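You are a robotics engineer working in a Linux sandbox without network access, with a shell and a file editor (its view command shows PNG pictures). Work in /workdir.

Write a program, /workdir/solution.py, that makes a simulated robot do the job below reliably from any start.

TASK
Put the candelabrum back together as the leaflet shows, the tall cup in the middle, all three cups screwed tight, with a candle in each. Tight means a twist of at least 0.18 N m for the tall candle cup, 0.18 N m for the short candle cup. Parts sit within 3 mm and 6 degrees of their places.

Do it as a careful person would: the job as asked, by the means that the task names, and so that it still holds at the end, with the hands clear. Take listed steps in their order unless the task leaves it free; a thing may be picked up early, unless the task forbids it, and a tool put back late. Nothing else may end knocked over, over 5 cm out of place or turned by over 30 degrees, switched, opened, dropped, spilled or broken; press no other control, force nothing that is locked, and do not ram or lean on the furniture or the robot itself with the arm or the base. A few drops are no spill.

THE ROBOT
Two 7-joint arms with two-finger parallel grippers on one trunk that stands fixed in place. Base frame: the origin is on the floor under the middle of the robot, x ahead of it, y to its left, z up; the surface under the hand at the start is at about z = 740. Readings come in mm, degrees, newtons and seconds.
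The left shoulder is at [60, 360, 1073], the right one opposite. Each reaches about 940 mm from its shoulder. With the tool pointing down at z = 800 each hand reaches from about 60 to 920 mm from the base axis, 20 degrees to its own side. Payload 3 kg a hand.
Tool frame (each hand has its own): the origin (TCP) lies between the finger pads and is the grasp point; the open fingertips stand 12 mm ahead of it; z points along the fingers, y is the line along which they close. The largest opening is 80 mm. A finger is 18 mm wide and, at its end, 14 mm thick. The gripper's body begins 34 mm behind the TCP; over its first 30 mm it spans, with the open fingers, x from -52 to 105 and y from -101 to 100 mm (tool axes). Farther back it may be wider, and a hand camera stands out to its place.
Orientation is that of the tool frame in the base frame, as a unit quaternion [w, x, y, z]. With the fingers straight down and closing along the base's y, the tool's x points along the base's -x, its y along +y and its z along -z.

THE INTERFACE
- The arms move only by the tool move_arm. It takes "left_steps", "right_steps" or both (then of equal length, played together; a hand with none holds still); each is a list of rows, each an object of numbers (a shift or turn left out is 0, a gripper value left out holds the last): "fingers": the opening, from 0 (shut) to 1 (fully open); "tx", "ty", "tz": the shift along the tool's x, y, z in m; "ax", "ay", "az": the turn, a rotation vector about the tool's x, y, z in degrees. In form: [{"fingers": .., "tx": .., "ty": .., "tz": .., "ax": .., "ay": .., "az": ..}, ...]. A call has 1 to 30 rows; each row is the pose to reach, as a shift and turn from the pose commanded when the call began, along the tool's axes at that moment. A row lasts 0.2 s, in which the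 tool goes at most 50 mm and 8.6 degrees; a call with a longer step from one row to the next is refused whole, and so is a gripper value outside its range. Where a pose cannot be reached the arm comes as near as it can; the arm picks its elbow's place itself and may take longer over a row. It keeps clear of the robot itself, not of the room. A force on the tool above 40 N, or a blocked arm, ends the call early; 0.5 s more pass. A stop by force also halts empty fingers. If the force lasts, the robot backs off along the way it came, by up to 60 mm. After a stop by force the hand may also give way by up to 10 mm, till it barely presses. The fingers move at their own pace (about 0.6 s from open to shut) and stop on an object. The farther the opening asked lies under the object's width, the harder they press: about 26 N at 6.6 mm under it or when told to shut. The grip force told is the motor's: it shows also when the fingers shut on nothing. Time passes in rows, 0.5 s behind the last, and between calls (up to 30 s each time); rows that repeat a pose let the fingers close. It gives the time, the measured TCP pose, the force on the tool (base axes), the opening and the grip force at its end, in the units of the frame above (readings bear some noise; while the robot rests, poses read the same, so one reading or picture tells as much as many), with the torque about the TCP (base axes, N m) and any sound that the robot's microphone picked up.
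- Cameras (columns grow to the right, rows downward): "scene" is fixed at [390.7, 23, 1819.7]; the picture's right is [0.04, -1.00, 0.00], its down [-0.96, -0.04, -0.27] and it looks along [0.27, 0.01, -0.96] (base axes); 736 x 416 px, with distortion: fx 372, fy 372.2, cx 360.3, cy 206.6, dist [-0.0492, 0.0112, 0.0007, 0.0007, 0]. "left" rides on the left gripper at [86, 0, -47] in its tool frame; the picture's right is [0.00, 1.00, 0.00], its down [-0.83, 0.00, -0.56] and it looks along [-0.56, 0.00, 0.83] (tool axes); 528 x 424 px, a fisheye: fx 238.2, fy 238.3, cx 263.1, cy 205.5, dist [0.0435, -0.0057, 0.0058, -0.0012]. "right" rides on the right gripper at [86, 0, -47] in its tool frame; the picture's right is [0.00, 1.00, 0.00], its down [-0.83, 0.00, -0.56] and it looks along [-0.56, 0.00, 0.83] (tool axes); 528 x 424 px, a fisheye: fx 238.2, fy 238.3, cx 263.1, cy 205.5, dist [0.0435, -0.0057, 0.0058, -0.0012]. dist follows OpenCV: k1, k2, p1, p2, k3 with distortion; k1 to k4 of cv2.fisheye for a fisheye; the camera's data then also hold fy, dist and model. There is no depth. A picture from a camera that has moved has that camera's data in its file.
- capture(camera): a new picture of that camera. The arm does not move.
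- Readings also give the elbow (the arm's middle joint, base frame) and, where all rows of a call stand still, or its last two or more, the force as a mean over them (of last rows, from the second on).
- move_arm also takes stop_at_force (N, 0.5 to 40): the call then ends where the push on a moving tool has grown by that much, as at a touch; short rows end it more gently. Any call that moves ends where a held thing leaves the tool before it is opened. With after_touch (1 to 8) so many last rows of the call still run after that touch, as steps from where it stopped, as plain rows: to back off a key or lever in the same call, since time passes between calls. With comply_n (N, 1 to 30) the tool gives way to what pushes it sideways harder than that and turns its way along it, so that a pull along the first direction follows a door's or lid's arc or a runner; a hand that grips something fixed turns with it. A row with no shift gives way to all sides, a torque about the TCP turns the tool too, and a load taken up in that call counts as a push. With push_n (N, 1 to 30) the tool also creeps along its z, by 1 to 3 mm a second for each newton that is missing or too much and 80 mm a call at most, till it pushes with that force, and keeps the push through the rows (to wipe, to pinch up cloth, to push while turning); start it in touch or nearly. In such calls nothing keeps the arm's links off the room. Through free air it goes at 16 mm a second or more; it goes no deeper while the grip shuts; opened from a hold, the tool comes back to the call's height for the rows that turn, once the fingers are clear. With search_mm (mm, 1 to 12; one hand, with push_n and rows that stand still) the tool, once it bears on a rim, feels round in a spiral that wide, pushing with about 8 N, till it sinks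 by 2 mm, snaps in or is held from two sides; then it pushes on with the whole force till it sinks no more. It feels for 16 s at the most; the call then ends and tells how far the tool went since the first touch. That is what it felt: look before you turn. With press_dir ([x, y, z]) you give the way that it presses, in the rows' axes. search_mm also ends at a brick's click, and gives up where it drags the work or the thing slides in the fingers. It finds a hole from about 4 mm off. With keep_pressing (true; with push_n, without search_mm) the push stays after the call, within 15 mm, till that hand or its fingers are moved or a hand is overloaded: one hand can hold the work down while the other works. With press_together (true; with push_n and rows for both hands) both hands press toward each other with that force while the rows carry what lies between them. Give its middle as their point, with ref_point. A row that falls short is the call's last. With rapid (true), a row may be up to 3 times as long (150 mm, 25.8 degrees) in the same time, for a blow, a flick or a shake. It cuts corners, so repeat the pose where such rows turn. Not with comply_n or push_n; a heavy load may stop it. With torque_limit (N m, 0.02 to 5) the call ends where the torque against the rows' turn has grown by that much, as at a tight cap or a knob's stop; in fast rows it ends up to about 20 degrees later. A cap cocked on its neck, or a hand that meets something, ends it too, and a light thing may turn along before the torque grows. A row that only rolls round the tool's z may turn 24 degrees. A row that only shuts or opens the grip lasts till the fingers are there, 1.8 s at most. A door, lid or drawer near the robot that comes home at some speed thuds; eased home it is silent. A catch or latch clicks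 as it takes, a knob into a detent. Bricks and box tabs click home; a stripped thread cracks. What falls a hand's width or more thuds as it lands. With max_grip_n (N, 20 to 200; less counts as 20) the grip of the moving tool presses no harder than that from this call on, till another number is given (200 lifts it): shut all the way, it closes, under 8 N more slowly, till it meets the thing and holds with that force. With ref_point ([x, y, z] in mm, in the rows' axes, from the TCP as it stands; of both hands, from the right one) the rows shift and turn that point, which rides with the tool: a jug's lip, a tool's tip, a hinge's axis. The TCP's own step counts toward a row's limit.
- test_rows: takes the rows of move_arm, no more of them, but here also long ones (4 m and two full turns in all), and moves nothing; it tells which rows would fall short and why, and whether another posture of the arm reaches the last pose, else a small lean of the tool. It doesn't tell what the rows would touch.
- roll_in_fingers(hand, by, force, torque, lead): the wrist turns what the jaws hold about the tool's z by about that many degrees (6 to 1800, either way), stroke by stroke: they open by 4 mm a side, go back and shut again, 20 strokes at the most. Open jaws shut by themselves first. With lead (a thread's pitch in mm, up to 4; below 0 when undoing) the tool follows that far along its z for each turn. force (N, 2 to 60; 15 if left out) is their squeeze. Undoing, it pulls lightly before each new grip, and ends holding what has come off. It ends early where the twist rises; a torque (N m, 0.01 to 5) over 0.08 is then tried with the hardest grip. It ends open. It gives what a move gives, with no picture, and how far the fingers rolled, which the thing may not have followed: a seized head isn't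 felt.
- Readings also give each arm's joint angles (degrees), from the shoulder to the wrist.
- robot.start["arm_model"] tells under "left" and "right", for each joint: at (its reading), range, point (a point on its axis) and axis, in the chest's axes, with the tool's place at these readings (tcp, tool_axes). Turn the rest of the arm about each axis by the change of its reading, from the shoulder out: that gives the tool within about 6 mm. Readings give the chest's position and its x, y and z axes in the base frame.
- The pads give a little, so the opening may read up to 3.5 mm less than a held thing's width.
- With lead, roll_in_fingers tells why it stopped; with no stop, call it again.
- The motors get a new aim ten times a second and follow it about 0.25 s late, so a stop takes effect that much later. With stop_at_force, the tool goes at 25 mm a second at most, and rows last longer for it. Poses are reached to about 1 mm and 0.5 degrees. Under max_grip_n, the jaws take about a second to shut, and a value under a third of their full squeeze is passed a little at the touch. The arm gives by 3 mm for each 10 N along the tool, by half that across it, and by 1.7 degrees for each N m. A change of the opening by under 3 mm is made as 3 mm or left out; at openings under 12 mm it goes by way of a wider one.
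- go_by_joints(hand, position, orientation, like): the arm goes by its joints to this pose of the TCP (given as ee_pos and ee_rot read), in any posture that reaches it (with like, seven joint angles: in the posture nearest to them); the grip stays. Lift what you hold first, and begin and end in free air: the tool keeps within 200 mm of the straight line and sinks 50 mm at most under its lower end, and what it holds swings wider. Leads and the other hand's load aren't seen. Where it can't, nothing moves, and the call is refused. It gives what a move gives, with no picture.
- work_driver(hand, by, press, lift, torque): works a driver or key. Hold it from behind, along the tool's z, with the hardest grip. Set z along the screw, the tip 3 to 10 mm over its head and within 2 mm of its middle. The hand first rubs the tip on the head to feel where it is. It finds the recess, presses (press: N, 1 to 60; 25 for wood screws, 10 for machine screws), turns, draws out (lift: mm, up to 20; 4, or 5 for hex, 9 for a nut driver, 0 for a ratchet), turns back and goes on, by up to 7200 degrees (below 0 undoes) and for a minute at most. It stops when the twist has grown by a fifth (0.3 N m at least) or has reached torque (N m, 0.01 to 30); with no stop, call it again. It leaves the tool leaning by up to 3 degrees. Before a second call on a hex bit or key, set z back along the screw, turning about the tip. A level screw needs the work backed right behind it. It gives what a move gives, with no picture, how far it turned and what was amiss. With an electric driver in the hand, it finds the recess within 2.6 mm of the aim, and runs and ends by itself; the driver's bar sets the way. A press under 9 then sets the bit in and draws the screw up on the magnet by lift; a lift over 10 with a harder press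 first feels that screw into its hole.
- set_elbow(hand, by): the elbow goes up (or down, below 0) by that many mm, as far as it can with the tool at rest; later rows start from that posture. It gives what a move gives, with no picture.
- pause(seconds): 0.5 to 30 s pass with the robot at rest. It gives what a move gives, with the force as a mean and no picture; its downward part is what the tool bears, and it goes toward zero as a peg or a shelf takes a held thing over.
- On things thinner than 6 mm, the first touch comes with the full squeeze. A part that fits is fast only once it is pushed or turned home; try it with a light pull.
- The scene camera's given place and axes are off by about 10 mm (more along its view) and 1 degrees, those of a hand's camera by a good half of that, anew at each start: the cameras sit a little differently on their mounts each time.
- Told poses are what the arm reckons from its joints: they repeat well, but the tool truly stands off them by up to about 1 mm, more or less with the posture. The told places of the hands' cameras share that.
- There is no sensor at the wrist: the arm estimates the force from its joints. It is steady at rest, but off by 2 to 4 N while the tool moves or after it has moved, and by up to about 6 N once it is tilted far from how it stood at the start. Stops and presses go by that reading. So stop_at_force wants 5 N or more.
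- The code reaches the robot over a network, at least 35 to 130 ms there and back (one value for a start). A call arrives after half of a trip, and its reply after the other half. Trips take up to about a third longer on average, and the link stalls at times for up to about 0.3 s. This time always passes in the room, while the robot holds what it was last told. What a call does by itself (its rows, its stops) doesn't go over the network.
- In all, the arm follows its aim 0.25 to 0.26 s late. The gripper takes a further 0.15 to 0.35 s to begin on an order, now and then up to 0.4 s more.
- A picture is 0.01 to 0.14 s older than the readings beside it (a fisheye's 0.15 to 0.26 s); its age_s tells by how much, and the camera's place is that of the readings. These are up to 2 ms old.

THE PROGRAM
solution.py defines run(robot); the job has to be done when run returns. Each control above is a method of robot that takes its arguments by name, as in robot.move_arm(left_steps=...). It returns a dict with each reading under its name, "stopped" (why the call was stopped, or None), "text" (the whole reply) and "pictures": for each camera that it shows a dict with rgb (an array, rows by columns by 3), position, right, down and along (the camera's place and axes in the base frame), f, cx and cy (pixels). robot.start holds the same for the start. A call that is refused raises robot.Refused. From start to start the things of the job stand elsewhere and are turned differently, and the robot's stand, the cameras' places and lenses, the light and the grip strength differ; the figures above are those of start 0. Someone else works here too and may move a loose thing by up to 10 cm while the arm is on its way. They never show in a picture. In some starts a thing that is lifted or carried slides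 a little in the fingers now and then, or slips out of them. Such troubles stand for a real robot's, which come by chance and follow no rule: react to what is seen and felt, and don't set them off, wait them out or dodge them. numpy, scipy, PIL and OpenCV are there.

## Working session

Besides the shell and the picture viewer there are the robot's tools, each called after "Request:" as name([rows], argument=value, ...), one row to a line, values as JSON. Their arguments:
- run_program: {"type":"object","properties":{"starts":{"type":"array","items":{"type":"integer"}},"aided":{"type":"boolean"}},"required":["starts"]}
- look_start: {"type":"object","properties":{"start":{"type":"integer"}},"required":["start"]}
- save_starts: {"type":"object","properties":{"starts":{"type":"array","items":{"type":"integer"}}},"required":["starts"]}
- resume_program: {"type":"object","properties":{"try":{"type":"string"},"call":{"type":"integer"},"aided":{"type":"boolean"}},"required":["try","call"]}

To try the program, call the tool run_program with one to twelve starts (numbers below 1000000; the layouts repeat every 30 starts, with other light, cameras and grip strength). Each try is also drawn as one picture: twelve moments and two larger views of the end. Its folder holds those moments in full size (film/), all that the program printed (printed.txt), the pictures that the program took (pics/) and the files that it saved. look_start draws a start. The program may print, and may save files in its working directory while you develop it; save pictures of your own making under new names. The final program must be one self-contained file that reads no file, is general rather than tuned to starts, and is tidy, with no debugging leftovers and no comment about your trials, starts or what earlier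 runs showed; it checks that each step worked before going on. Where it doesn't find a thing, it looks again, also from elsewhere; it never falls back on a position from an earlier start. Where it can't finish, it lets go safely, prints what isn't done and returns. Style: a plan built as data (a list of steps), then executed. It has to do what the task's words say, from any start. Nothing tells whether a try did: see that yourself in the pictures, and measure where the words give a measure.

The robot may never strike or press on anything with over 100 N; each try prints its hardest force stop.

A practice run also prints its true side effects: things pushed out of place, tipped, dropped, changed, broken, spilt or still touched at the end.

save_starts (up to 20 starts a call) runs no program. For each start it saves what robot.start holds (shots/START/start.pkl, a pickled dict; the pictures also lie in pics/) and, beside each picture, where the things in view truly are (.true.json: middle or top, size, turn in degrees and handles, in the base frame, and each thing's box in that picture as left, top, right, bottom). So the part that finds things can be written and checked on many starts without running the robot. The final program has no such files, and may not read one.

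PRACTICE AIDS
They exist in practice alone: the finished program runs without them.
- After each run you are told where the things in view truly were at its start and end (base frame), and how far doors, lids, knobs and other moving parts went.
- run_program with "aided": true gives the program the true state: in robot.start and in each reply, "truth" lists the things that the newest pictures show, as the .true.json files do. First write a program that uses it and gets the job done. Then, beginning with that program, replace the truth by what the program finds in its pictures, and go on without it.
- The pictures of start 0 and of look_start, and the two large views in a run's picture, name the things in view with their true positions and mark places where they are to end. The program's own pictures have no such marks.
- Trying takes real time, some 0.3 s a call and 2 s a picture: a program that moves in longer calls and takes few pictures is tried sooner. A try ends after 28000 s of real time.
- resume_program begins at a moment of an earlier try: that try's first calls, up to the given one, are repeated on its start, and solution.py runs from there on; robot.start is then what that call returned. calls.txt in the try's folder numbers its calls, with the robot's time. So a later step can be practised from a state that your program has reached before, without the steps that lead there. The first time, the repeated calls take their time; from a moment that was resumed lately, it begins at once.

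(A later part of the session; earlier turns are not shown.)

```bash
cd /workdir; cat src/a_head.py src/b_parts.py src/j_plan.py
```

```text
"""Puts the candelabrum together as its leaflet shows.

The hand cameras survey the table, calibrate themselves on what they see and find each part by
fitting its outline. A list of steps is then worked off; every grasp and path is tested against
a model of the arm and the room, and every step is checked by sight or touch.
Lengths are in mm, angles in degrees, forces in N.
"""
from contextlib import suppress
from dataclasses import dataclass, field, replace
from itertools import islice

import cv2
import numpy as np
from scipy import ndimage
from scipy.optimize import least_squares
from scipy.spatial import cKDTree
from scipy.spatial.transform import Rotation

TABLE = 740.0
UP = np.array([0.0, 0.0, 1.0])
HANDS = ("left", "right")


class Upset(Exception):
    """Something isn't as expected; the step is to be tried again."""


class NoWay(Upset):
    """The hand has no free way to where it should go."""


class Stuck(Upset):
    """There seems to be no way to go on, with the things as they are thought to lie."""


class Dropped(Upset):
    """A part has slipped out of the fingers."""

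    def __init__(self, part):
        super().__init__(f"the {part.kind.name} slipped out of the fingers")
        self.part = part


class Failed(Exception):
    """A step that can't be finished."""


# ---------------------------------------------------------------- geometry

def turn(vector):
    """The rotation matrix of a rotation vector in degrees."""
    return Rotation.from_rotvec(vector, degrees=True).as_matrix()


def turn_of(matrix):
    return Rotation.from_matrix(matrix).as_rotvec(degrees=True)


def matrix_of(quaternion):
    return Rotation.from_quat(np.roll(quaternion, -1)).as_matrix()


def heading(yaw):
    return np.array([np.cos(np.radians(yaw)), np.sin(np.radians(yaw)), 0.0])


def yaw_of(vector):
    return float(np.degrees(np.arctan2(vector[1], vector[0])))


def wrap(angle):
    return (angle + 180.0) % 360.0 - 180.0


def apart(a, b):
    """The distance of two points as seen from above."""
    return float(np.hypot(a[0] - b[0], a[1] - b[1]))


def ramp(value, low, high):
    return np.clip((value - low) / (high - low), 0.0, 1.0)


def disc(radius):
    return cv2.getStructuringElement(cv2.MORPH_ELLIPSE, (2 * radius + 1, 2 * radius + 1))


def opened(mask, radius):
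    return cv2.morphologyEx(mask.astype(np.uint8), cv2.MORPH_OPEN, disc(radius)) > 0


# ---------------------------------------------------------------- the parts

def ring(radius, centre, axis=UP, count=40):
    across = np.cross(axis, [0.0, 1.0, 0.0])
    across /= np.linalg.norm(across)
    angles = np.linspace(0, 2 * np.pi, count, endpoint=False)[:, None]
    return np.asarray(centre) + radius * (np.cos(angles) * across
                                          + np.sin(angles) * np.cross(axis, across))


def lathe(profile, x=0.0):
    """Convex slices of a turned shape with this (radius, height) profile."""
    rings = [ring(r, (x, 0.0, z)) for r, z in profile]
    return [np.vstack(pair) for pair in zip(rings, rings[1:])]


def tube(radius, path):
    """Convex slices of a bent tube along these (x, z) points."""
    points = np.array([(x, 0.0, z) for x, z in path])
    ways = np.gradient(points, axis=0)
    rings = [ring(radius, p, w / np.linalg.norm(w), 12) for p, w in zip(points, ways)]
    return [np.vstack(pair) for pair in zip(rings, rings[1:])]


@dataclass(eq=False)
class Kind:
    """A part's shape. Its frame has the origin in the middle of its foot and z along its axis."""
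    name: str
    stuff: str                  # what it looks like: brass, ruby, wax, marble or steel
    profile: tuple              # (radius, height) from the foot up
    hole: tuple = None          # (radius, height) of the opening that shows from above
    grip: float = 0.0           # how far over its foot the pads take it
    width: float = 0.0          # what the fingers then close on
    tilts: tuple = (0,)         # of its axis in the poses in which it can rest, the likeliest first
    other_grips: tuple = ()     # where else the pads can take it when it lies
    extra: list = field(default_factory=list)

    def __post_init__(self):
        self.slices = lathe(self.profile) + self.extra
        self.points = np.vstack(self.slices)
        self.radius = max(r for r, _ in self.profile)
        self.height = self.profile[-1][1]
        self.tipping = np.degrees(np.arctan2(self.profile[0][0], 0.55 * self.height))


MIDDLE, ONE_SIDE, OTHER_SIDE = 0, 1, -1     # the posts: the rod and the cross arm's two studs
STUD_OUT = 85.0
BRANCH = ((14, 6.3), (22, 6.3), (28, 9.1), (35, 18), (42, 21), (49, 20.1), (56, 13.1), (62, 6.3),
          (67, 5.4), (74, 5.4))

BASE = Kind("marble base", "marble", ((70, 0), (70, 35)), grip=160.0, width=8.0)
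ROD = Kind("rod", "steel", ((3.9, 35), (3.9, 107), (3.9, 179)))
STUD = Kind("stud", "steel", ((3.6, 12), (3.6, 27)))
BELL = Kind("bell foot", "brass",
            ((27.7, 0), (27.7, 7.2), (20.7, 11.2), (10.9, 15.8), (11.5, 17.3), (11.5, 20)),
            hole=(4.1, 20), grip=8.5, width=54.6)
STEM = Kind("fluted stem", "brass",
            ((13.7, 0), (13.7, 3.9), (12.2, 6.5), (12.2, 33.5), (13.7, 36.1), (13.7, 40)),
            hole=(4.1, 40), grip=31.0, width=26.2, tilts=(0, 90))
BALL = Kind("ruby glass ball", "ruby", ((10.7, 0), (17.4, 9.3), (17.4, 18.7), (10.7, 28)),
            hole=(4.1, 28), grip=12.0, width=34.9, tilts=(0, 54, 90))
COLLAR = Kind("beaded collar", "brass", ((17.2, 0), (17.6, 8.1), (13.4, 10)),
              hole=(4.1, 9.2), grip=8.5, width=34.7)
ARM = Kind("cross arm", "brass", ((15, 0), (15, 12)), hole=(4.2, 12), grip=8.5, width=29.8,
           extra=[piece for side in (1, -1) for piece in
                  lathe(((13.1, 0), (13.1, 12)), side * STUD_OUT) + lathe(STUD.profile, side * STUD_OUT)
                  + tube(4.0, [(side * x, z) for x, z in BRANCH])])
SPOOL = Kind("spool neck", "brass",
             ((10.7, 0), (10.7, 2.6), (8.6, 5.5), (8.6, 12.5), (10.7, 15.4), (10.7, 18)),
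             hole=(4.0, 18), grip=11.0, width=19.7, tilts=(0, 90))
PAN = Kind("drip pan", "brass", ((23, 0), (24.3, 8.8)), hole=(4.2, 2.9), grip=8.5, width=47.2)
TALL_CUP = Kind("tall candle cup", "brass",
                ((12, 0), (12, 2.9), (8.8, 5.6), (8.8, 20.3), (13.9, 26.4), (13.9, 43.7), (15.5, 44),
                 (15.5, 45)), hole=(11.5, 45), grip=37.0, width=29.7, tilts=(84.5, 0))
SHORT_CUP = Kind("short candle cup", "brass",
                 ((11.8, 0), (11.8, 3.1), (8.6, 5.7), (8.6, 11.3), (13.7, 16.8), (13.7, 34.6),
                  (15.7, 34.9), (15.7, 36)), hole=(11.6, 36), grip=32.0, width=29.1, tilts=(0, 83))
CANDLE = Kind("candle", "wax", ((8.1, 0), (9.8, 3.7), (9.8, 58), (3.8, 66)),
              grip=49.0, width=19.4, tilts=(0, 90), other_grips=(15.0, 32.0))

FINISHED = Kind("room for the finished candelabrum", "brass", ((110, 0), (110, 235)))

CUPS = (TALL_CUP, SHORT_CUP)
INVENTORY = {BASE: 1, BELL: 1, STEM: 1, BALL: 1, COLLAR: 1, ARM: 1, SPOOL: 1,
             PAN: 3, TALL_CUP: 1, SHORT_CUP: 2, CANDLE: 3}


@dataclass(eq=False)
class Part:
    kind: Kind
    pos: np.ndarray
    rot: np.ndarray = field(default_factory=lambda: np.eye(3))
    state: str = "loose"        # loose, lost, held or fitted
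    moves: int = 0              # how often it has come to rest anew
    tumbled: bool = False       # whether it may lie otherwise than it did

    def at(self, points):
        """Points of the part's own frame in the base frame."""
        return self.pos + np.asarray(points, float) @ self.rot.T

    @property
    def middle(self):
        return self.at((0, 0, self.kind.height / 2))

    @property
    def tilt(self):
        return np.degrees(np.arccos(self.rot[2, 2].clip(-1, 1)))

    @property
    def stands(self):
        return self.tilt < 25

    @property
    def as_usual(self):
        return abs(self.tilt - self.kind.tilts[0]) < 10

    @property
    def tilts(self):
        """The tilts in which it may be resting."""
        return self.kind.tilts if self.tumbled else [min(self.kind.tilts, key=lambda t: abs(t - self.tilt))]

    @property
    def span(self):
        """The heights of its lowest and highest points."""
        heights = self.at(self.kind.points)[:, 2]
        return heights.min(), heights.max()

    def riding(self, pos, rot):
        """A copy of a part that is placed in the tool frame, for the tool at this place."""
        return replace(self, pos=pos + rot @ self.pos, rot=rot @ self.rot)


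def resting(kind, middle, yaw=0.0, tilt=0.0, floor=TABLE):
    """A part that rests on a level floor, its top tilted toward yaw."""
    rot = turn(yaw * UP) @ turn((0, tilt, 0))
    pos = np.array([middle[0], middle[1], 0.0]) - rot[:, 2] * kind.height / 2
    pos[2] = floor - (kind.points @ rot[2]).min()
    return Part(kind, pos, rot)


def settled(part):
    """How the part comes to rest when it's let go on the table."""
    if part.tilt < 45:
        return resting(part.kind, part.pos, yaw_of(part.rot[:, 0]))
    return resting(part.kind, part.middle, yaw_of(part.rot[:, 2]), max(part.kind.tilts))


# ---------------------------------------------------------------- the plan

@dataclass(eq=False)
class Step:
    action: str                 # put or tighten
    kind: Kind
    post: int
    seat: float                 # the height of the part's foot over the table afterwards
    entry: float = 179.0        # the height of what it goes onto or into
    part: Part = None           # the one that it has been done with

    def __str__(self):
        return f"{self.action} the {self.kind.name} ({'middle' if self.post == MIDDLE else 'side'})"


PLAN = [
    Step("put", BELL, MIDDLE, 35.0),
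    Step("put", STEM, MIDDLE, 55.0),
    Step("put", BALL, MIDDLE, 95.0),
    Step("put", COLLAR, MIDDLE, 123.0),
    Step("put", ARM, MIDDLE, 133.0),
    Step("put", SPOOL, MIDDLE, 145.0),
    Step("put", PAN, MIDDLE, 163.0),
    Step("put", TALL_CUP, MIDDLE, 171.0),
    Step("tighten", TALL_CUP, MIDDLE, 166.5),
    Step("put", PAN, ONE_SIDE, 145.0, 160.0),
    Step("put", PAN, OTHER_SIDE, 145.0, 160.0),
    Step("put", SHORT_CUP, OTHER_SIDE, 152.5, 160.0),
    Step("tighten", SHORT_CUP, OTHER_SIDE, 148.5),
    Step("put", SHORT_CUP, ONE_SIDE, 152.5, 160.0),
    Step("tighten", SHORT_CUP, ONE_SIDE, 148.5),
    Step("put", CANDLE, ONE_SIDE, 166.3, 184.5),
    Step("put", CANDLE, OTHER_SIDE, 166.3, 184.5),
    Step("put", CANDLE, MIDDLE, 193.3, 211.5),
]
TRIES = 14                      # for each step; handing a part on or moving one aside counts, too


class Job(Worker):
    """Works the plan off."""

    def __init__(self, robot):
        super().__init__(robot)
        self.to_do = [replace(step) for step in PLAN]

    def work(self):
        self.persist(self.survey)
        while self.to_do:
            self.persist(lambda: self.advance(self.to_do[0]))
            self.to_do.pop(0)

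    def persist(self, task):
        """Repeats the task till it's through; it returns False while it isn't."""
        stuck = 0
        for _ in range(TRIES):
            try:
                if task() is not False:
                    return
            except Upset as upset:
                stuck += isinstance(upset, Stuck)
                if stuck > 1:
                    raise Failed(upset) from upset
                print(f"Trying again: {upset}.")
                self.back_off()
                for part in self.which("loose") if isinstance(upset, Stuck) else ():
                    part.state = "lost"
        raise Failed("it went wrong too often")

    def busy_hand(self):
        return max(self.hands, key=lambda hand: (bool(hand.held), apart(hand.pos, PARKED[hand.name])))

    def back_off(self):
        hand = self.busy_hand()
        if hand.pos[2] < TABLE + 260:
            with suppress(Upset):
                hand.go(hand.arm.within_reach(raised(hand.pose, 55)), pace=20.0)

    def advance(self, step):
        """Does the step, or the next thing that it needs; tells whether it's done."""
        self.find_lost(self.busy_hand())
        step.part = step.part or (self.tighten(step) if step.action == "tighten" else self.bring(step))
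        if step.part:
            self.confirm(step)
        return step.part is not None

    def bring(self, step):
        """Puts a part onto its post and returns it; or else moves something so that it can, and returns None."""
        hand = self.busy_hand()
        if not hand.held:
            if self.cross_arm().state != "fitted" and self.make_room(step):
                return None
            hand = self.fetch(step)
        entry = self.approach(hand, hand.hold, step) if hand.held.kind is step.kind else None
        return self.put_down(hand) if entry is None else self.mount(hand, step, entry)

    def fetch(self, step):
        """Picks up a part for the step: if it can, so that it can go straight to its post."""
        parts = sorted((part for part in self.which("loose") if part.kind is step.kind),
                       key=lambda part: apart(part.pos, self.base.pos))
        self.wanted = None
        for part in parts:
            for hand, grasp in self.grasps(part):
                if self.approach(hand, hold_of(part, grasp), step) is not None:
                    self.pick(hand, part, grasp)
                    return hand
        return self.pick_to_move(min(parts, key=lambda part: not any(self.grasps(part))))

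    def pick_to_move(self, part, waiting=()):
        """Picks up the part to put it elsewhere, or else a neighbour that keeps the hands from it."""
        for hand, grasp in self.moving_grasps(part):
            self.pick(hand, part, grasp)
            return hand
        blockers = self.blockers(part, waiting) if len(waiting) < 2 else []
        if not blockers:
            raise Stuck(f"no hand can get at the {part.kind.name}")
        self.wanted = part
        return self.pick_to_move(min(blockers, key=lambda other: not any(self.grasps(other))), (*waiting, part))

    def moving_grasps(self, part):
        """The grasps from which a hand can set the part elsewhere."""
        for hand, grasp in self.grasps(part):
            if self.resting_pose(hand, part, hold_of(part, grasp)) is not None:
                yield hand, grasp

    def blockers(self, part, waiting):
        """As few neighbours as will let a hand at the part once they are gone."""
        everything = self.parts
        gone = sorted((other for other in self.which("loose") if other not in (self.base, part, *waiting)
                       and gap_between(other, part) < 300), key=lambda other: -gap_between(other, part))
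        for stays in [None, *gone]:
            self.parts = [other for other in everything if other not in gone or other is stays]
            free = any(self.moving_grasps(part))
            self.parts = everything
            if free:
                gone = [other for other in gone if other is not stays]
            elif stays is None:
                return []
        return gone

    def make_room(self, step):
        """Moves the base if it stands badly, or a part that the cross arm would shut in; tells if it did."""
        self.wanted = None
        if not self.suits(self.base.pos):
            self.move_base()
            return True
        shut_in = self.choose_swing() if step.kind is ARM else None
        if shut_in:
            self.put_down(self.pick_to_move(shut_in[0]))
        return bool(shut_in)

    def swings(self):
        """Tries directions for the cross arm; for each that suits all steps, yields the finished stack."""
        hand = self.main_hand()
        across = yaw_of(self.base.pos - hand.arm.shoulder) + 90 * hand.arm.inward
        for by in (0, 15, -15, 30, -30, 45, -45, 60, -60, 75, -75, 90):
            self.swing, built = across + by, self.which("fitted")
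            for step in self.to_do:
                model = resting(step.kind, (0, 0))
                holds = [hold_of(model, grasp_pose(model, 0, pitch, step.kind.grip))
                         for pitch in ((0, 12) if step.kind is CANDLE else (0,))]
                if step.action == "tighten":
                    if not any(self.cup_grasps(step, built)):
                        break
                    built.pop()
                elif all(self.approach(hand, hold, step, built) is None for hold in holds):
                    break
                built.append(self.seated(step.kind, step.post, step.seat))
            else:
                yield built

    def choose_swing(self):
        """Sets the direction of the cross arm that shuts in the fewest parts, and returns these."""
        near = [part for part in self.which("loose")
                if part.kind not in (BASE, ARM) and apart(part.pos, self.base.pos) < 330]
        options = []
        for built in self.swings():
            options.append(([part for part in near if not any(self.grasps(part, [self.base, *built[:-1]]))], self.swing))
            if not options[-1][0]:
                break
        shut_in, self.swing = min(options, key=lambda option: len(option[0]))
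        return shut_in

    def suits(self, spot):
        """Whether all can be put together with the base at this spot."""
        home = self.base.pos
        self.base.pos = spot
        self.arrange()
        site = [self.base, *self.which("fitted")]
        suits = (apart(spot, self.main_hand().arm.shoulder) < WORKING_REACH
                 and all(any(self.grasps(part, site)) or not any(self.grasps(part, []))
                         for part in self.which("loose") if part is not self.base
                         and apart(part.pos, spot) < 330 and gap_between(part, self.base) > 0)
                 and any(self.swings()))
        self.base.pos = home
        self.arrange()
        return suits

    def move_base(self):
        """Carries the base to the nearest spot that suits, or first takes a part away from there."""
        others = [part for part in self.which("loose") if part is not self.base]
        spots = self.base.pos + np.mgrid[-240:241:15, -240:241:15, 0:1].reshape(3, -1).T
        spots = spots[(self.room.lookup(self.room.edge, spots) > 85)
                      & (np.linalg.norm((spots - self.main_hand().arm.shoulder)[:, :2], axis=1) < WORKING_REACH - 8)]
        in_the_way = np.array([distance_to(columns(part), spots) < 88 for part in others])
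        cost = np.linalg.norm(spots - self.base.pos, axis=1) + 90 * in_the_way.sum(0)
        for _ in range(30):
            best = cost.argmin()
            if self.suits(spots[best] + 0.0):
                break
            cost[np.linalg.norm(spots - spots[best], axis=1) < 25] = np.inf
        else:
            raise Stuck("there is no place to work on the base")
        if in_the_way[:, best].any():
            self.wanted = resting(BASE, spots[best])
            self.put_down(self.pick_to_move(others[in_the_way[:, best].argmax()]))
            return
        for hand, grasp in self.grasps(self.base):
            ends = np.array([raised(grasp + np.r_[by[:2], 0, 0, 0], lift) for lift in (0, 95)
                             for by in (np.zeros(3), spots[best] - self.base.pos)])
            if self.clearance(hand, ends, BASE.width + SPARE, others).min() > 1:
                self.pick(hand, self.base, grasp)
                self.carry_base(hand, spots[best])
                return
        raise Stuck("the base is out of reach")

    def stand_back(self):
        """Puts down what a hand still holds, and takes both hands away."""
        for hand in sorted(self.hands, key=lambda each: each is not self.busy_hand()):
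            for _ in range(3):
                try:
                    if hand.held:
                        self.put_down(hand)
                    self.travel(hand, PARKED[hand.name])
                    break
                except Upset:
                    self.back_off()


def run(robot):
    job = Job(robot)
    try:
        job.work()
        print("The candelabrum is put together.")
    except Failed as failure:
        print(f"Gave up: {failure}. Not done: " + "; ".join(map(str, job.to_do)) + ".")
    job.stand_back()
```

```bash
cd /workdir; cat src/i_worker.py src/g_bench.py
```

```text
# ---------------------------------------------------------------- handling the parts

HOVER = 40.0                    # how far over a post a part waits while the camera takes aim
WORKING_REACH = 765.0           # the farthest from a shoulder that the rod can be worked on
TIGHT = 0.18                    # N m
LEAD = 1.25                     # of the threads


def first(ways, purpose):
    for way in ways:
        return way
    raise Stuck(f"no hand has room {purpose}")


class Worker(Lookout):
    """Picks the parts up, puts them down or onto the candelabrum, and screws the cups tight."""

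    def __init__(self, robot):
        super().__init__(robot)
        self.wanted = None          # the part for which others are being moved aside
        self.rolled = {}            # how far each cup has been turned

    def main_hand(self):
        return min(self.hands, key=lambda hand: apart(hand.arm.shoulder, self.base.pos))

    def grasps(self, part, obstacles=None, sets=None):
        """(hand, pose) for the grasps that have room, the best first; of so many sets at most."""
        obstacles = [other for other in (self.standing() if obstacles is None else obstacles) if other is not part]
        tight = []
        for poses in islice(grasp_sets(part), sets):
            for hand in (self.main_hand(), self.other(self.main_hand())):
                opening = opening_for(hold_of(part, poses[0]))
                for pose, gap in islice(self.easy(hand, poses, hover_over(part), opening, obstacles, target=part), 1):
                    if gap > 5:
                        yield hand, pose
                    else:
                        tight.append((hand, pose))
        yield from tight

    def sight(self, hand, part, pose, opening):
        """Goes to the pose and takes a picture of the part."""
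        self.travel(hand, pose, opening)
        view = self.look(hand)
        if not part.tumbled:
            note_sighting(view, part, self.hiding(view, part))
        return view

    def pick(self, hand, part, grasp):
        """Takes hold of the part; the camera checks its place twice on the way down."""
        kind, opening = part.kind, opening_for(hold_of(part, grasp))
        hover = raised(grasp, hover_over(part))
        high = hand.arm.within_reach(raised(hover, max(0.0, TABLE + 215 - hover[2])))
        if self.clearance(hand, high[None], opening, self.standing())[0] > 5:
            with suppress(NoWay):
                self.sight(hand, part, high, opening)
        view = self.sight(hand, part, hover, opening)
        calibrate(hand.eye)
        self.examine(part, view)
        if part is self.base:
            self.aim(view, MIDDLE)
        grasp = min(np.vstack(list(grasp_sets(part))), key=lambda pose: np.abs(pose - grasp).sum())
        hand.go(raised(grasp, hover_over(part) - 15), pace=20.0)
        if hand.lower(grasp, 10, pace=12.0) > 3:
            raise Upset(f"the fingers met something beside the {kind.name}")
        hold = hold_of(part, hand.pose)
        hand.grip(0)
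        if not (width_of(hold) if by_ends(hold) else kind.width) - 3 <= hand.opening <= width_of(hold) + 3:
            hand.grip(max(opening, hand.opening + SPARE))
            part.state = "lost"
            raise Upset(f"the fingers didn't shut on the {kind.name}")
        hand.held, hand.hold, part.state = part, hold, "held"

    def free_spots(self, hand, part):
        """Places on the bare table, clear of the other parts and the candelabrum, the handiest first."""
        spots = np.mgrid[400:840:20, -280:500:20, TABLE:TABLE + 1].reshape(3, -1).T
        size = np.linalg.norm(part.kind.points[:, :2], axis=1).max()
        gaps = np.minimum(distance_to([c for other in self.standing(part) for c in columns(other)], spots),
                          self.room.lookup(self.room.edge, spots)) - size
        to_rod, to_giver, to_taker = (np.linalg.norm((spots - point)[:, :2], axis=1) for point in (
            self.base.pos, hand.arm.shoulder, self.main_hand().arm.shoulder))
        cost = (np.abs(to_giver - 480).clip(120) + np.abs(to_taker - 520).clip(150) + 0.2 * to_rod
                - 2 * gaps.clip(0, 70))
        cost[(gaps < 18) | (to_rod < 170 + size)] = np.inf
        if self.wanted not in (None, part):
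            shoulder = min((each.arm.shoulder for each in self.hands), key=lambda at: apart(at, self.wanted.middle))
            lane = self.wanted.middle + np.outer((0, 100, 200), heading(yaw_of(shoulder - self.wanted.middle)))
            cost[distance_to([(x, y, 150 + size, np.inf) for x, y, _ in lane], spots) == 0] = np.inf
        for _ in range(30):
            if np.isfinite(cost.min()):
                spot = spots[cost.argmin()]
                cost[np.linalg.norm(spots - spot, axis=1) < 45] = np.inf
                yield spot

    def resting_pose(self, hand, part, hold):
        """A pose that sets the part where it's easy to take again, now or beside the finished candelabrum."""
        others = self.standing(part)
        later = others + [self.seated(FINISHED, MIDDLE, 0.0)]
        spots = list(self.free_spots(hand, part))
        for pitch in resting_pitches(part, hold):
            for spot in spots:
                poses = np.array([set_down_at(hold, spot, yaw, pitch) for yaw in YAWS[::2]])
                for pose, gap in self.easy(hand, poses, 30.0, opening_for(hold), others, hold=hold):
                    there = settled(hold.riding(pose[:3], tool_axes(pose)))
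                    if gap > 3 and any(taker is self.main_hand() or not there.stands
                                       for taker, _ in self.grasps(there, later, sets=1)):
                        return pose
                    if there.stands and not part.kind.extra:
                        break
        return None

    def put_down(self, hand):
        """Sets the held part on a free spot."""
        pose = self.resting_pose(hand, hand.held, hand.hold)
        if pose is None:
            raise Upset(f"there is no free spot for the {hand.held.kind.name}")
        spot = hand.hold.riding(pose[:3], tool_axes(pose)).middle
        self.travel(hand, raised(pose, 30))
        self.check_hold(hand, self.look(hand))
        pitch = min(resting_pitches(hand.held, hand.hold), key=lambda pitch: abs(pitch - pose[4]), default=pose[4])
        pose = set_down_at(hand.hold, spot, pose[3], pitch if abs(pitch - pose[4]) < 20 else pose[4])
        hand.go(raised(pose, 9), pace=15.0)
        for _ in range(3):
            if hand.lower(raised(pose, -2.5), 5, pace=3.0) < 5.5:
                break
        part = hand.release()
        self.put(part, settled(part))
        part.tumbled = not part.stands
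        hand.go(raised(hand.pose, hover_over(part)), pace=20.0)

    def carry_base(self, hand, goal):
        """Carries the held base to the goal, just over the parts on the way, and has it looked for there."""
        way = [resting(BASE, spot) for spot in np.linspace(self.base.pos, goal, 10)]
        lift = 26 + max([0] + [part.span[1] - TABLE for part in self.which("loose")
                               if any(gap_between(part, passing) < 5 for passing in way)])
        start = hand.pose
        end = start + np.r_[(goal - self.base.pos)[:2], 0, 0, 0]
        hand.go(raised(start, lift), pace=10.0)
        hand.go(raised(end, lift), raised(end, 20), pace=10.0)
        hand.lower(raised(end, -1), 8, pace=2.5)
        self.put(self.base, resting(BASE, hand.release().pos))
        self.base.state = "lost"
        hand.go(raised(hand.pose, HOVER), pace=20.0)

    def approach(self, hand, hold, step, obstacles=None):
        """The pose that holds the part right on top of its post, if the hand has room to put it on."""
        if abs(upright_pitch(hold)) > 30:
            return None
        obstacles = [part for part in obstacles or self.standing()
                     if part.kind is ARM or apart(part.pos, self.post(step.post)) > 5]
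        depth = min(step.entry - step.seat - 4, 22.0)
        foot = self.post(step.post) + (step.entry - depth) * UP
        yaws = self.swing + np.arange(-360, 361, 15)
        if step.kind is ARM:
            yaws = self.swing + HALF_TURNS - yaw_of(tool_axes(held_at(hold, foot, 0.0)) @ hold.rot[:, 0])
        poses = np.array([held_at(hold, foot, yaw) for yaw in yaws])
        for pose, _ in self.easy(hand, poses, depth + HOVER, opening_for(hold), obstacles):
            return raised(pose, depth)
        return None

    def mount(self, hand, step, entry):
        """Takes aim, threads the held part onto its post and lets go of it; returns the part."""
        part, hover = hand.held, raised(entry, HOVER)
        asides = [24 * heading(entry[3] + by) for by in (90, -90)] if step.kind is ARM else [14 * heading(entry[3])]
        poses = np.array([hover + np.r_[aside, 0, 0] for aside in asides])
        gaps = self.clearance(hand, poses, hand.opening, self.standing(), hand.hold)
        self.travel(hand, poses[gaps.argmax()] if gaps.max() > 2 else hover)
        view = self.look(hand)
        self.check_hold(hand, view)
        entry = held_at(hand.hold, self.aim(view, step.post), entry[3])
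        hand.go(raised(entry, 25), raised(entry, 6), pace=20.0)
        try:
            self.thread(hand, step, entry)
            hand.release()
        except Dropped:
            hand.grip(step.kind.width + SPARE)
        self.seats[part], self.rolled[part] = (step.post, step.seat), 0.0
        self.arrange()
        hand.move(raised(entry, HOVER), pace=25.0)
        return part

    def thread(self, hand, step, entry):
        """Lowers the part to its seat, or till the rod nears the palm; feels for the hole where it catches."""
        depths = np.arange(step.entry - step.seat + 1.0, 0.0, -1.0)
        gaps = self.clearance(hand, np.array([raised(entry, -depth) for depth in depths]), 80.0, [self.rod])
        goal = raised(entry, -depths[(gaps > -2).argmax()])
        stalls = 0
        for _ in range(5):
            if hand.lower(goal, 6) < 3.5:
                return
            before = hand.pos[2]
            hand.rows([{}] * 3, push_n=6, search_mm=3, press_dir=(-UP @ hand.rot).tolist())
            if hand.pos[2] < goal[2] + 3.5:
                return
            stalls += hand.pos[2] > before - 1.5
            if stalls > 1:
                break
            goal[:2] = hand.pos[:2]
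        raise Upset(f"the {step.kind.name} doesn't go onto its post")

    def over(self, spot, parts, yaws=YAWS, **others):
        """(hand, pose) for the fingers straight down at this spot; the nearer hand comes first."""
        for hand in sorted(self.hands, key=lambda each: apart(each.pos, spot)):
            for pose, _ in self.easy(hand, np.array([(*spot, yaw, 0.0) for yaw in yaws]), HOVER,
                                     TALL_CUP.width + SPARE, parts, **others):
                yield hand, pose

    def cup_grasps(self, step, parts):
        """(hand, pose) for the grasps from which the step's cup can be screwed down."""
        rim = self.post(step.post) + (step.seat + step.kind.height) * UP
        if self.room.distance(rim + 40 * UP) > 120:
            yield from self.over(rim - 9 * UP, [part for part in parts if apart(part.pos, rim) > 5 or part.kind is ARM],
                                 sweep=(-23, -46))

    def tighten(self, step):
        """Takes the cup on this post from straight above and screws it down till it's tight; returns it."""
        cup, opening = self.topmost(step.post), step.kind.width + SPARE
        hand, deep = first(self.cup_grasps(step, self.standing()), f"to turn the {cup.kind.name}")
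        self.travel(hand, raised(deep, 10 + HOVER), opening)
        deep[:2] = self.aim(self.look(hand), step.post)[:2]
        hand.go(raised(deep, 30), pace=20.0)
        for _ in range(6):
            # The strokes swing the palm all round, so the fingers take only the rim for them.
            high = raised(deep, 6.5 + cup.pos[2] - TABLE - step.seat)
            if hand.lower(high, 10, pace=12.0) > 3:
                raise Upset(f"the fingers met something beside the {step.kind.name}")
            seated = self.run_down(hand, cup, step)
            deep[:2] = high[:2] = hand.pos[:2]
            hand.go(high, opening=opening)
            if seated:
                hand.go(deep, pace=8.0)
                twist = self.twist(hand, opening)
                hand.go(deep)
                if twist > TIGHT:
                    hand.move(raised(deep, 10 + HOVER), pace=25.0)
                    return cup
        raise Upset(f"the {step.kind.name} doesn't come tight")

    def run_down(self, hand, cup, step):
        """Spins the cup for two turns at most; tells whether it should be down on its seat."""
        stop = hand.call("roll_in_fingers", hand=hand.name, by=720, force=25, torque=0.25, lead=LEAD)
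        if stop and "twist" not in stop:
            raise Upset(f"the {step.kind.name} can't be turned: {stop}")
        self.rolled[cup] += hand.reading["fingers rolled"]
        to_go = max(0.0, 4.0 - LEAD * self.rolled[cup] / 360)
        self.seats[cup] = step.post, step.seat + to_go
        self.arrange()
        return bool(stop) or not to_go

    def twist(self, hand, opening):
        """Turns the cup on in small steps with a firm grip; tells the twist that it takes then."""
        idle = np.mean([hand.roll(1.0) for _ in range(6)])
        hand.grip(0, max_grip_n=32)
        felt = [hand.roll(4.0) - idle for _ in range(5)]
        while len(felt) < 10 and np.mean(felt[-4:]) < TIGHT + 0.06:
            felt.append(hand.roll(4.0) - idle)
        hand.grip(opening, max_grip_n=200)
        return np.mean(felt[-4:])

    def confirm(self, step):
        """Looks whether the step's part sits at its place; if it doesn't seem to, also from elsewhere."""
        part, yaws = step.part, YAWS
        spot = self.post(step.post) + (50 + max(step.entry, step.seat + step.kind.height)) * UP
        hand = min(self.hands, key=lambda each: apart(each.pos, spot))
        for again in (False, True):
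            if again or np.linalg.norm(hand.pos - spot) > 45:
                hand, pose = first(self.over(spot + 30 * again * UP, self.standing(), yaws), "over the candelabrum")
                self.travel(hand, pose)
            if self.is_seated(part, self.look(hand)):
                return
            yaws = YAWS[np.abs(wrap(YAWS - hand.pose[3])) > 40]
        del self.seats[part]
        part.state, part.tumbled, step.part = "lost", True, None
        raise Upset(f"the {step.kind.name} isn't at its place")


# ---------------------------------------------------------------- getting about

PARKED = {"left": np.array([370.0, 400.0, 1100.0, 0.0, 0.0]),
          "right": np.array([380.0, -480.0, 1100.0, 0.0, 0.0])}
YAWS = np.arange(-270, 271, 15)
HALF_TURNS = np.arange(-360, 361, 180)
PITCHES = (0, 12, -12, 24, -24, -35, -30, -47)  # of grasps on parts that stand
TIPPING_PITCHES = (24, -48, 20, 29, -44, -53)   # and of those that stand a lying part up


def grasp_pose(part, yaw, pitch, grip):
    pose = np.array([0.0, 0.0, 0.0, yaw, pitch])
    axes = tool_axes(pose)
    aim = part.middle if by_ends(hold_of(part, pose)) else part.at((0, 0, grip))
    pose[:3] = aim - (5 if part.stands else 6.5) * axes[:, 2]
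    pose[2] = max(pose[2], part.span[0] + 1.5 - 12 * axes[2, 2] + 9 * abs(axes[2, 0]))
    return pose


def grasp_sets(part):
    """Sets of like poses that take the part, the most useful first.

    A part that lies is best taken aslant, to be stood up. Else it's taken from above to be laid
    elsewhere: by its sides, by its ends or askew.
    """
    kind = part.kind
    if part.stands:
        yaws = YAWS
        if kind is ARM:
            yaws = yaw_of(part.rot[:, 0]) + np.add.outer(HALF_TURNS, np.arange(-36, 37, 12))
        sets = [(yaws, pitch, kind.grip) for pitch in PITCHES]
    else:
        to_top = yaw_of(part.rot[:, 2])
        sets = [(to_top + HALF_TURNS[int(pitch > 0)::2], pitch, kind.grip) for pitch in TIPPING_PITCHES]
        turned = ([0], [90], [18, -18], [36, -36]) if part.tilt > 75 else ([0],)
        sets += [(to_top + np.add.outer(HALF_TURNS, by), pitch, grip)
                 for by in turned for grip in (kind.grip, *kind.other_grips) for pitch in PITCHES]
    for yaws, pitch, grip in sets:
        yield np.array([grasp_pose(part, yaw, pitch, grip) for yaw in yaws.ravel()])


def hover_over(part):
    """How far over the grasp the fingers are clear of the part, and the camera has it in view."""
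    return max(40.0, part.span[1] + 25 - part.at((0, 0, part.kind.grip))[2])


def upright_pitch(hold):
    """The pitch at which the held part stands upright; held by its ends, it never does."""
    return 180.0 if by_ends(hold) else float(np.degrees(np.arctan2(-hold.rot[0, 2], -hold.rot[2, 2])))


def resting_pitches(part, hold):
    """The pitches at which the held part may be let go: upright, so that it falls upright, or as it lay."""
    upright = upright_pitch(hold)
    pitches = [pitch for pitch in dict.fromkeys(np.clip(upright, (-72, -55, -44), (48, 29, 24)))
               if abs(pitch - upright) < 0.7 * part.kind.tipping and askew(hold) < 10]
    if not part.stands:
        pitches.append(0.0 if by_ends(hold) else upright - np.sign(upright) * max(part.kind.tilts))
    return pitches


def held_at(hold, foot, yaw):
    """The pose that brings the held part, upright, with its foot to this point."""
    pose = np.array([0.0, 0.0, 0.0, yaw, upright_pitch(hold)])
    pose[:3] = foot - tool_axes(pose) @ hold.pos
    return pose


def set_down_at(hold, spot, yaw, pitch):
    """The pose at which the held part touches the table with its middle over this spot."""
    pose = np.array([0.0, 0.0, 0.0, yaw, pitch])
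    there = hold.riding(np.zeros(3), tool_axes(pose))
    pose[:3] = *(spot - there.middle)[:2], TABLE - there.span[0]
    return pose


def routes(arm, start, goal, lowest):
    """Ways from start to goal: up, across and down; some level the tool on top, some halt to turn the wrist."""
    if apart(start, goal) < 25:
        yield [goal]
    in_front = arm.shoulder + 480 * heading(20 * arm.inward)
    for height in np.arange(max(start[2], goal[2], lowest), 1135, 30):
        for level in (False, True) if max(abs(start[4]), abs(goal[4])) > 22 else (False,):
            ends = [arm.within_reach(np.r_[pose[:2], height, pose[3], 0 if level else pose[4]]) for pose in (start, goal)]
            up, down = ([raised(pose, min(45, height - pose[2]))] if level else [] for pose in (start, goal))
            yield [*up, *ends, *down, goal]
            for halt in ((start + goal) / 2, in_front):
                bearing = yaw_of(halt[:3] - arm.shoulder)
                halts = [arm.within_reach(np.r_[halt[:2], height, end[3] + bearing - yaw_of(end[:3] - arm.shoulder), end[4]])
                         for end in ends]
                yield [*up, ends[0], *halts, ends[1], *down, goal]


class Bench:
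    """What is known of the table, and how the hands get about over it."""

    def __init__(self, robot):
        reading = dict(robot.start)
        self.left, self.right = self.hands = [Hand(robot, reading, name) for name in HANDS]
        self.parts = []
        self.room = None

    def other(self, hand):
        return self.right if hand is self.left else self.left

    def standing(self, but=None):
        """All parts that no hand holds."""
        return [part for part in self.parts if part.state != "held" and part is not but]

    def clearance(self, hand, poses, opening, parts, hold=None, target=None):
        """The room left around the hand, its load and its arm at each pose; -100 if out of reach.

        The target is a part that only the fingers may touch.
        """
        angles, reached = hand.arm.solve(poses)
        gaps = np.full(len(poses), -100.0)
        if not reached.any():
            return gaps
        poses, links = poses[reached], hand.arm.link_balls(angles[reached])
        tips = finger_balls(opening)
        if hold is not None:
            points = hold.at(hold.kind.points[::5])
            tips = np.vstack([tips, np.c_[points, np.full(len(points), 3.0)]])
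        balls = np.vstack([tips, PALM_BALLS])
        middles = poses[:, None, :3] + balls[:, :3] @ tool_axes(poses).transpose(0, 2, 1)
        middles = np.concatenate([middles, links[..., :3]], 1)
        distance = distance_to([c for part in parts for c in columns(part)], middles)
        if self.room:
            distance = np.minimum(distance, self.room.distance(middles))
        body = distance[:, len(tips):]
        np.minimum(body, middles[:, len(tips):, 2] - TABLE, out=body)
        idle = self.other(hand)
        parked = PARKED[idle.name]
        for *middle, radius in [(*raised(parked, 70)[:3], 125),
                                *idle.arm.link_balls(idle.arm.solve(parked[None])[0])[0]]:
            np.minimum(body, np.linalg.norm(middles[:, len(tips):] - middle, axis=2) - radius, out=body)
        if target is not None:
            palm = slice(len(tips), len(balls))
            to_target = cKDTree(target.at(target.kind.points)).query(middles[:, palm])[0]
            distance[:, palm][to_target < balls[palm, 3] - 2] = 0.0
        gaps[reached] = (distance - np.r_[balls[:, 3], links[0, :, 3]]).min(1)
        return gaps

    def easy(self, hand, poses, lift, opening, parts, sweep=(), hold=None, target=None):
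        """Those of the poses that the hand can get to and go down to, each with its least clearance.

        They also have room to turn by the angles of the sweep. Roomy ones that need little turning come first.
        """
        ways = [raised(poses, lift * share) for share in (0.0, 0.4, 1.0)] + [poses + (0, 0, 0, by, 0) for by in sweep]
        gaps = self.clearance(hand, np.vstack(ways), opening, parts, hold, target).reshape(len(ways), -1).min(0)
        turning = (np.abs(poses[:, 3] - hand.pose[3])
                   + 0.5 * np.abs(poses[:, 3] - yaw_of(poses[0, :3] - hand.arm.shoulder)))
        cut_off = []
        for index in np.argsort(turning / 22 - np.minimum(gaps, 18)):
            if gaps[index] > 1 and all(abs(poses[index, 3] - yaw) > 20 for yaw in cut_off):
                if any(self.free_routes(hand, PARKED[hand.name], ways[2][index], opening, parts, hold)):
                    yield poses[index], gaps[index]
                else:
                    cut_off.append(poses[index, 3])

    def free_routes(self, hand, start, goal, opening, parts, hold):
        """Routes that have room all along, each better than the one before."""
        at_ends = self.clearance(hand, np.array([start, goal]), opening, parts, hold)
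        lowest = TABLE + 100 + (hold.at(hold.kind.points)[:, 2].max() if hold else 0)
        best = -np.inf
        for route in routes(hand.arm, start, goal, lowest):
            poses = between([start, *route])
            if 25 - 0.25 * len(poses) < best:
                continue
            gaps = self.clearance(hand, poses, opening, parts, hold)
            off = [np.linalg.norm((poses - end) * (1, 1, 0, 1.5, 1.5), axis=1) for end in (start, goal)]
            if at_ends[0] == -100:
                gaps[(gaps == -100) & (np.linalg.norm(poses - start, axis=1) < 60)] = 25
            excused = np.max([(25 - max(gap, 0)) * ramp(d, 70, 10) for gap, d in zip(at_ends, off)], 0)
            score = min(25, (gaps + excused.clip(0)).min()) - 0.25 * len(poses)
            if gaps.min() >= max(min(0, *at_ends) - 1, -20) and score > best:
                best = score
                yield route

    def travel(self, hand, goal, opening=None):
        """Goes to the goal by a free route, the other hand parked."""
        idle, parked = self.other(hand), PARKED[hand.name]
        if goal is not parked and apart(idle.pos, PARKED[idle.name]) > 30:
            self.travel(idle, PARKED[idle.name])
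        width = max(hand.opening, opening or 0)
        for stops in ((hand.pose, goal), (hand.pose, parked, goal)):
            legs = [list(self.free_routes(hand, *ends, width, self.standing(), hand.hold))
                    for ends in zip(stops, stops[1:])]
            if all(legs):
                break
        else:
            raise NoWay(f"there is no free way for the {hand.name} hand")
        route = [corner for leg in legs for corner in leg[-1]]
        options = dict(pace=34.0 if hand.held else 42.0, opening=opening)
        ahead, angles = [], hand.angles
        for start, corner in zip([hand.pose, *route], route):
            poses = between([start, corner])
            gaps = self.clearance(hand, poses, width, self.standing(), hand.hold)
            for pose, usual, gap in zip(poses, hand.arm.solve(poses)[0], gaps):
                angles = hand.arm.follow(angles, pose)
                if gap > 15 and hand.arm.has_drifted(angles, usual):
                    hand.go(*ahead, pose, **options)
                    hand.take_posture(usual)
                    ahead, angles = [], usual
            ahead.append(corner)
        hand.go(*ahead, **options)
```

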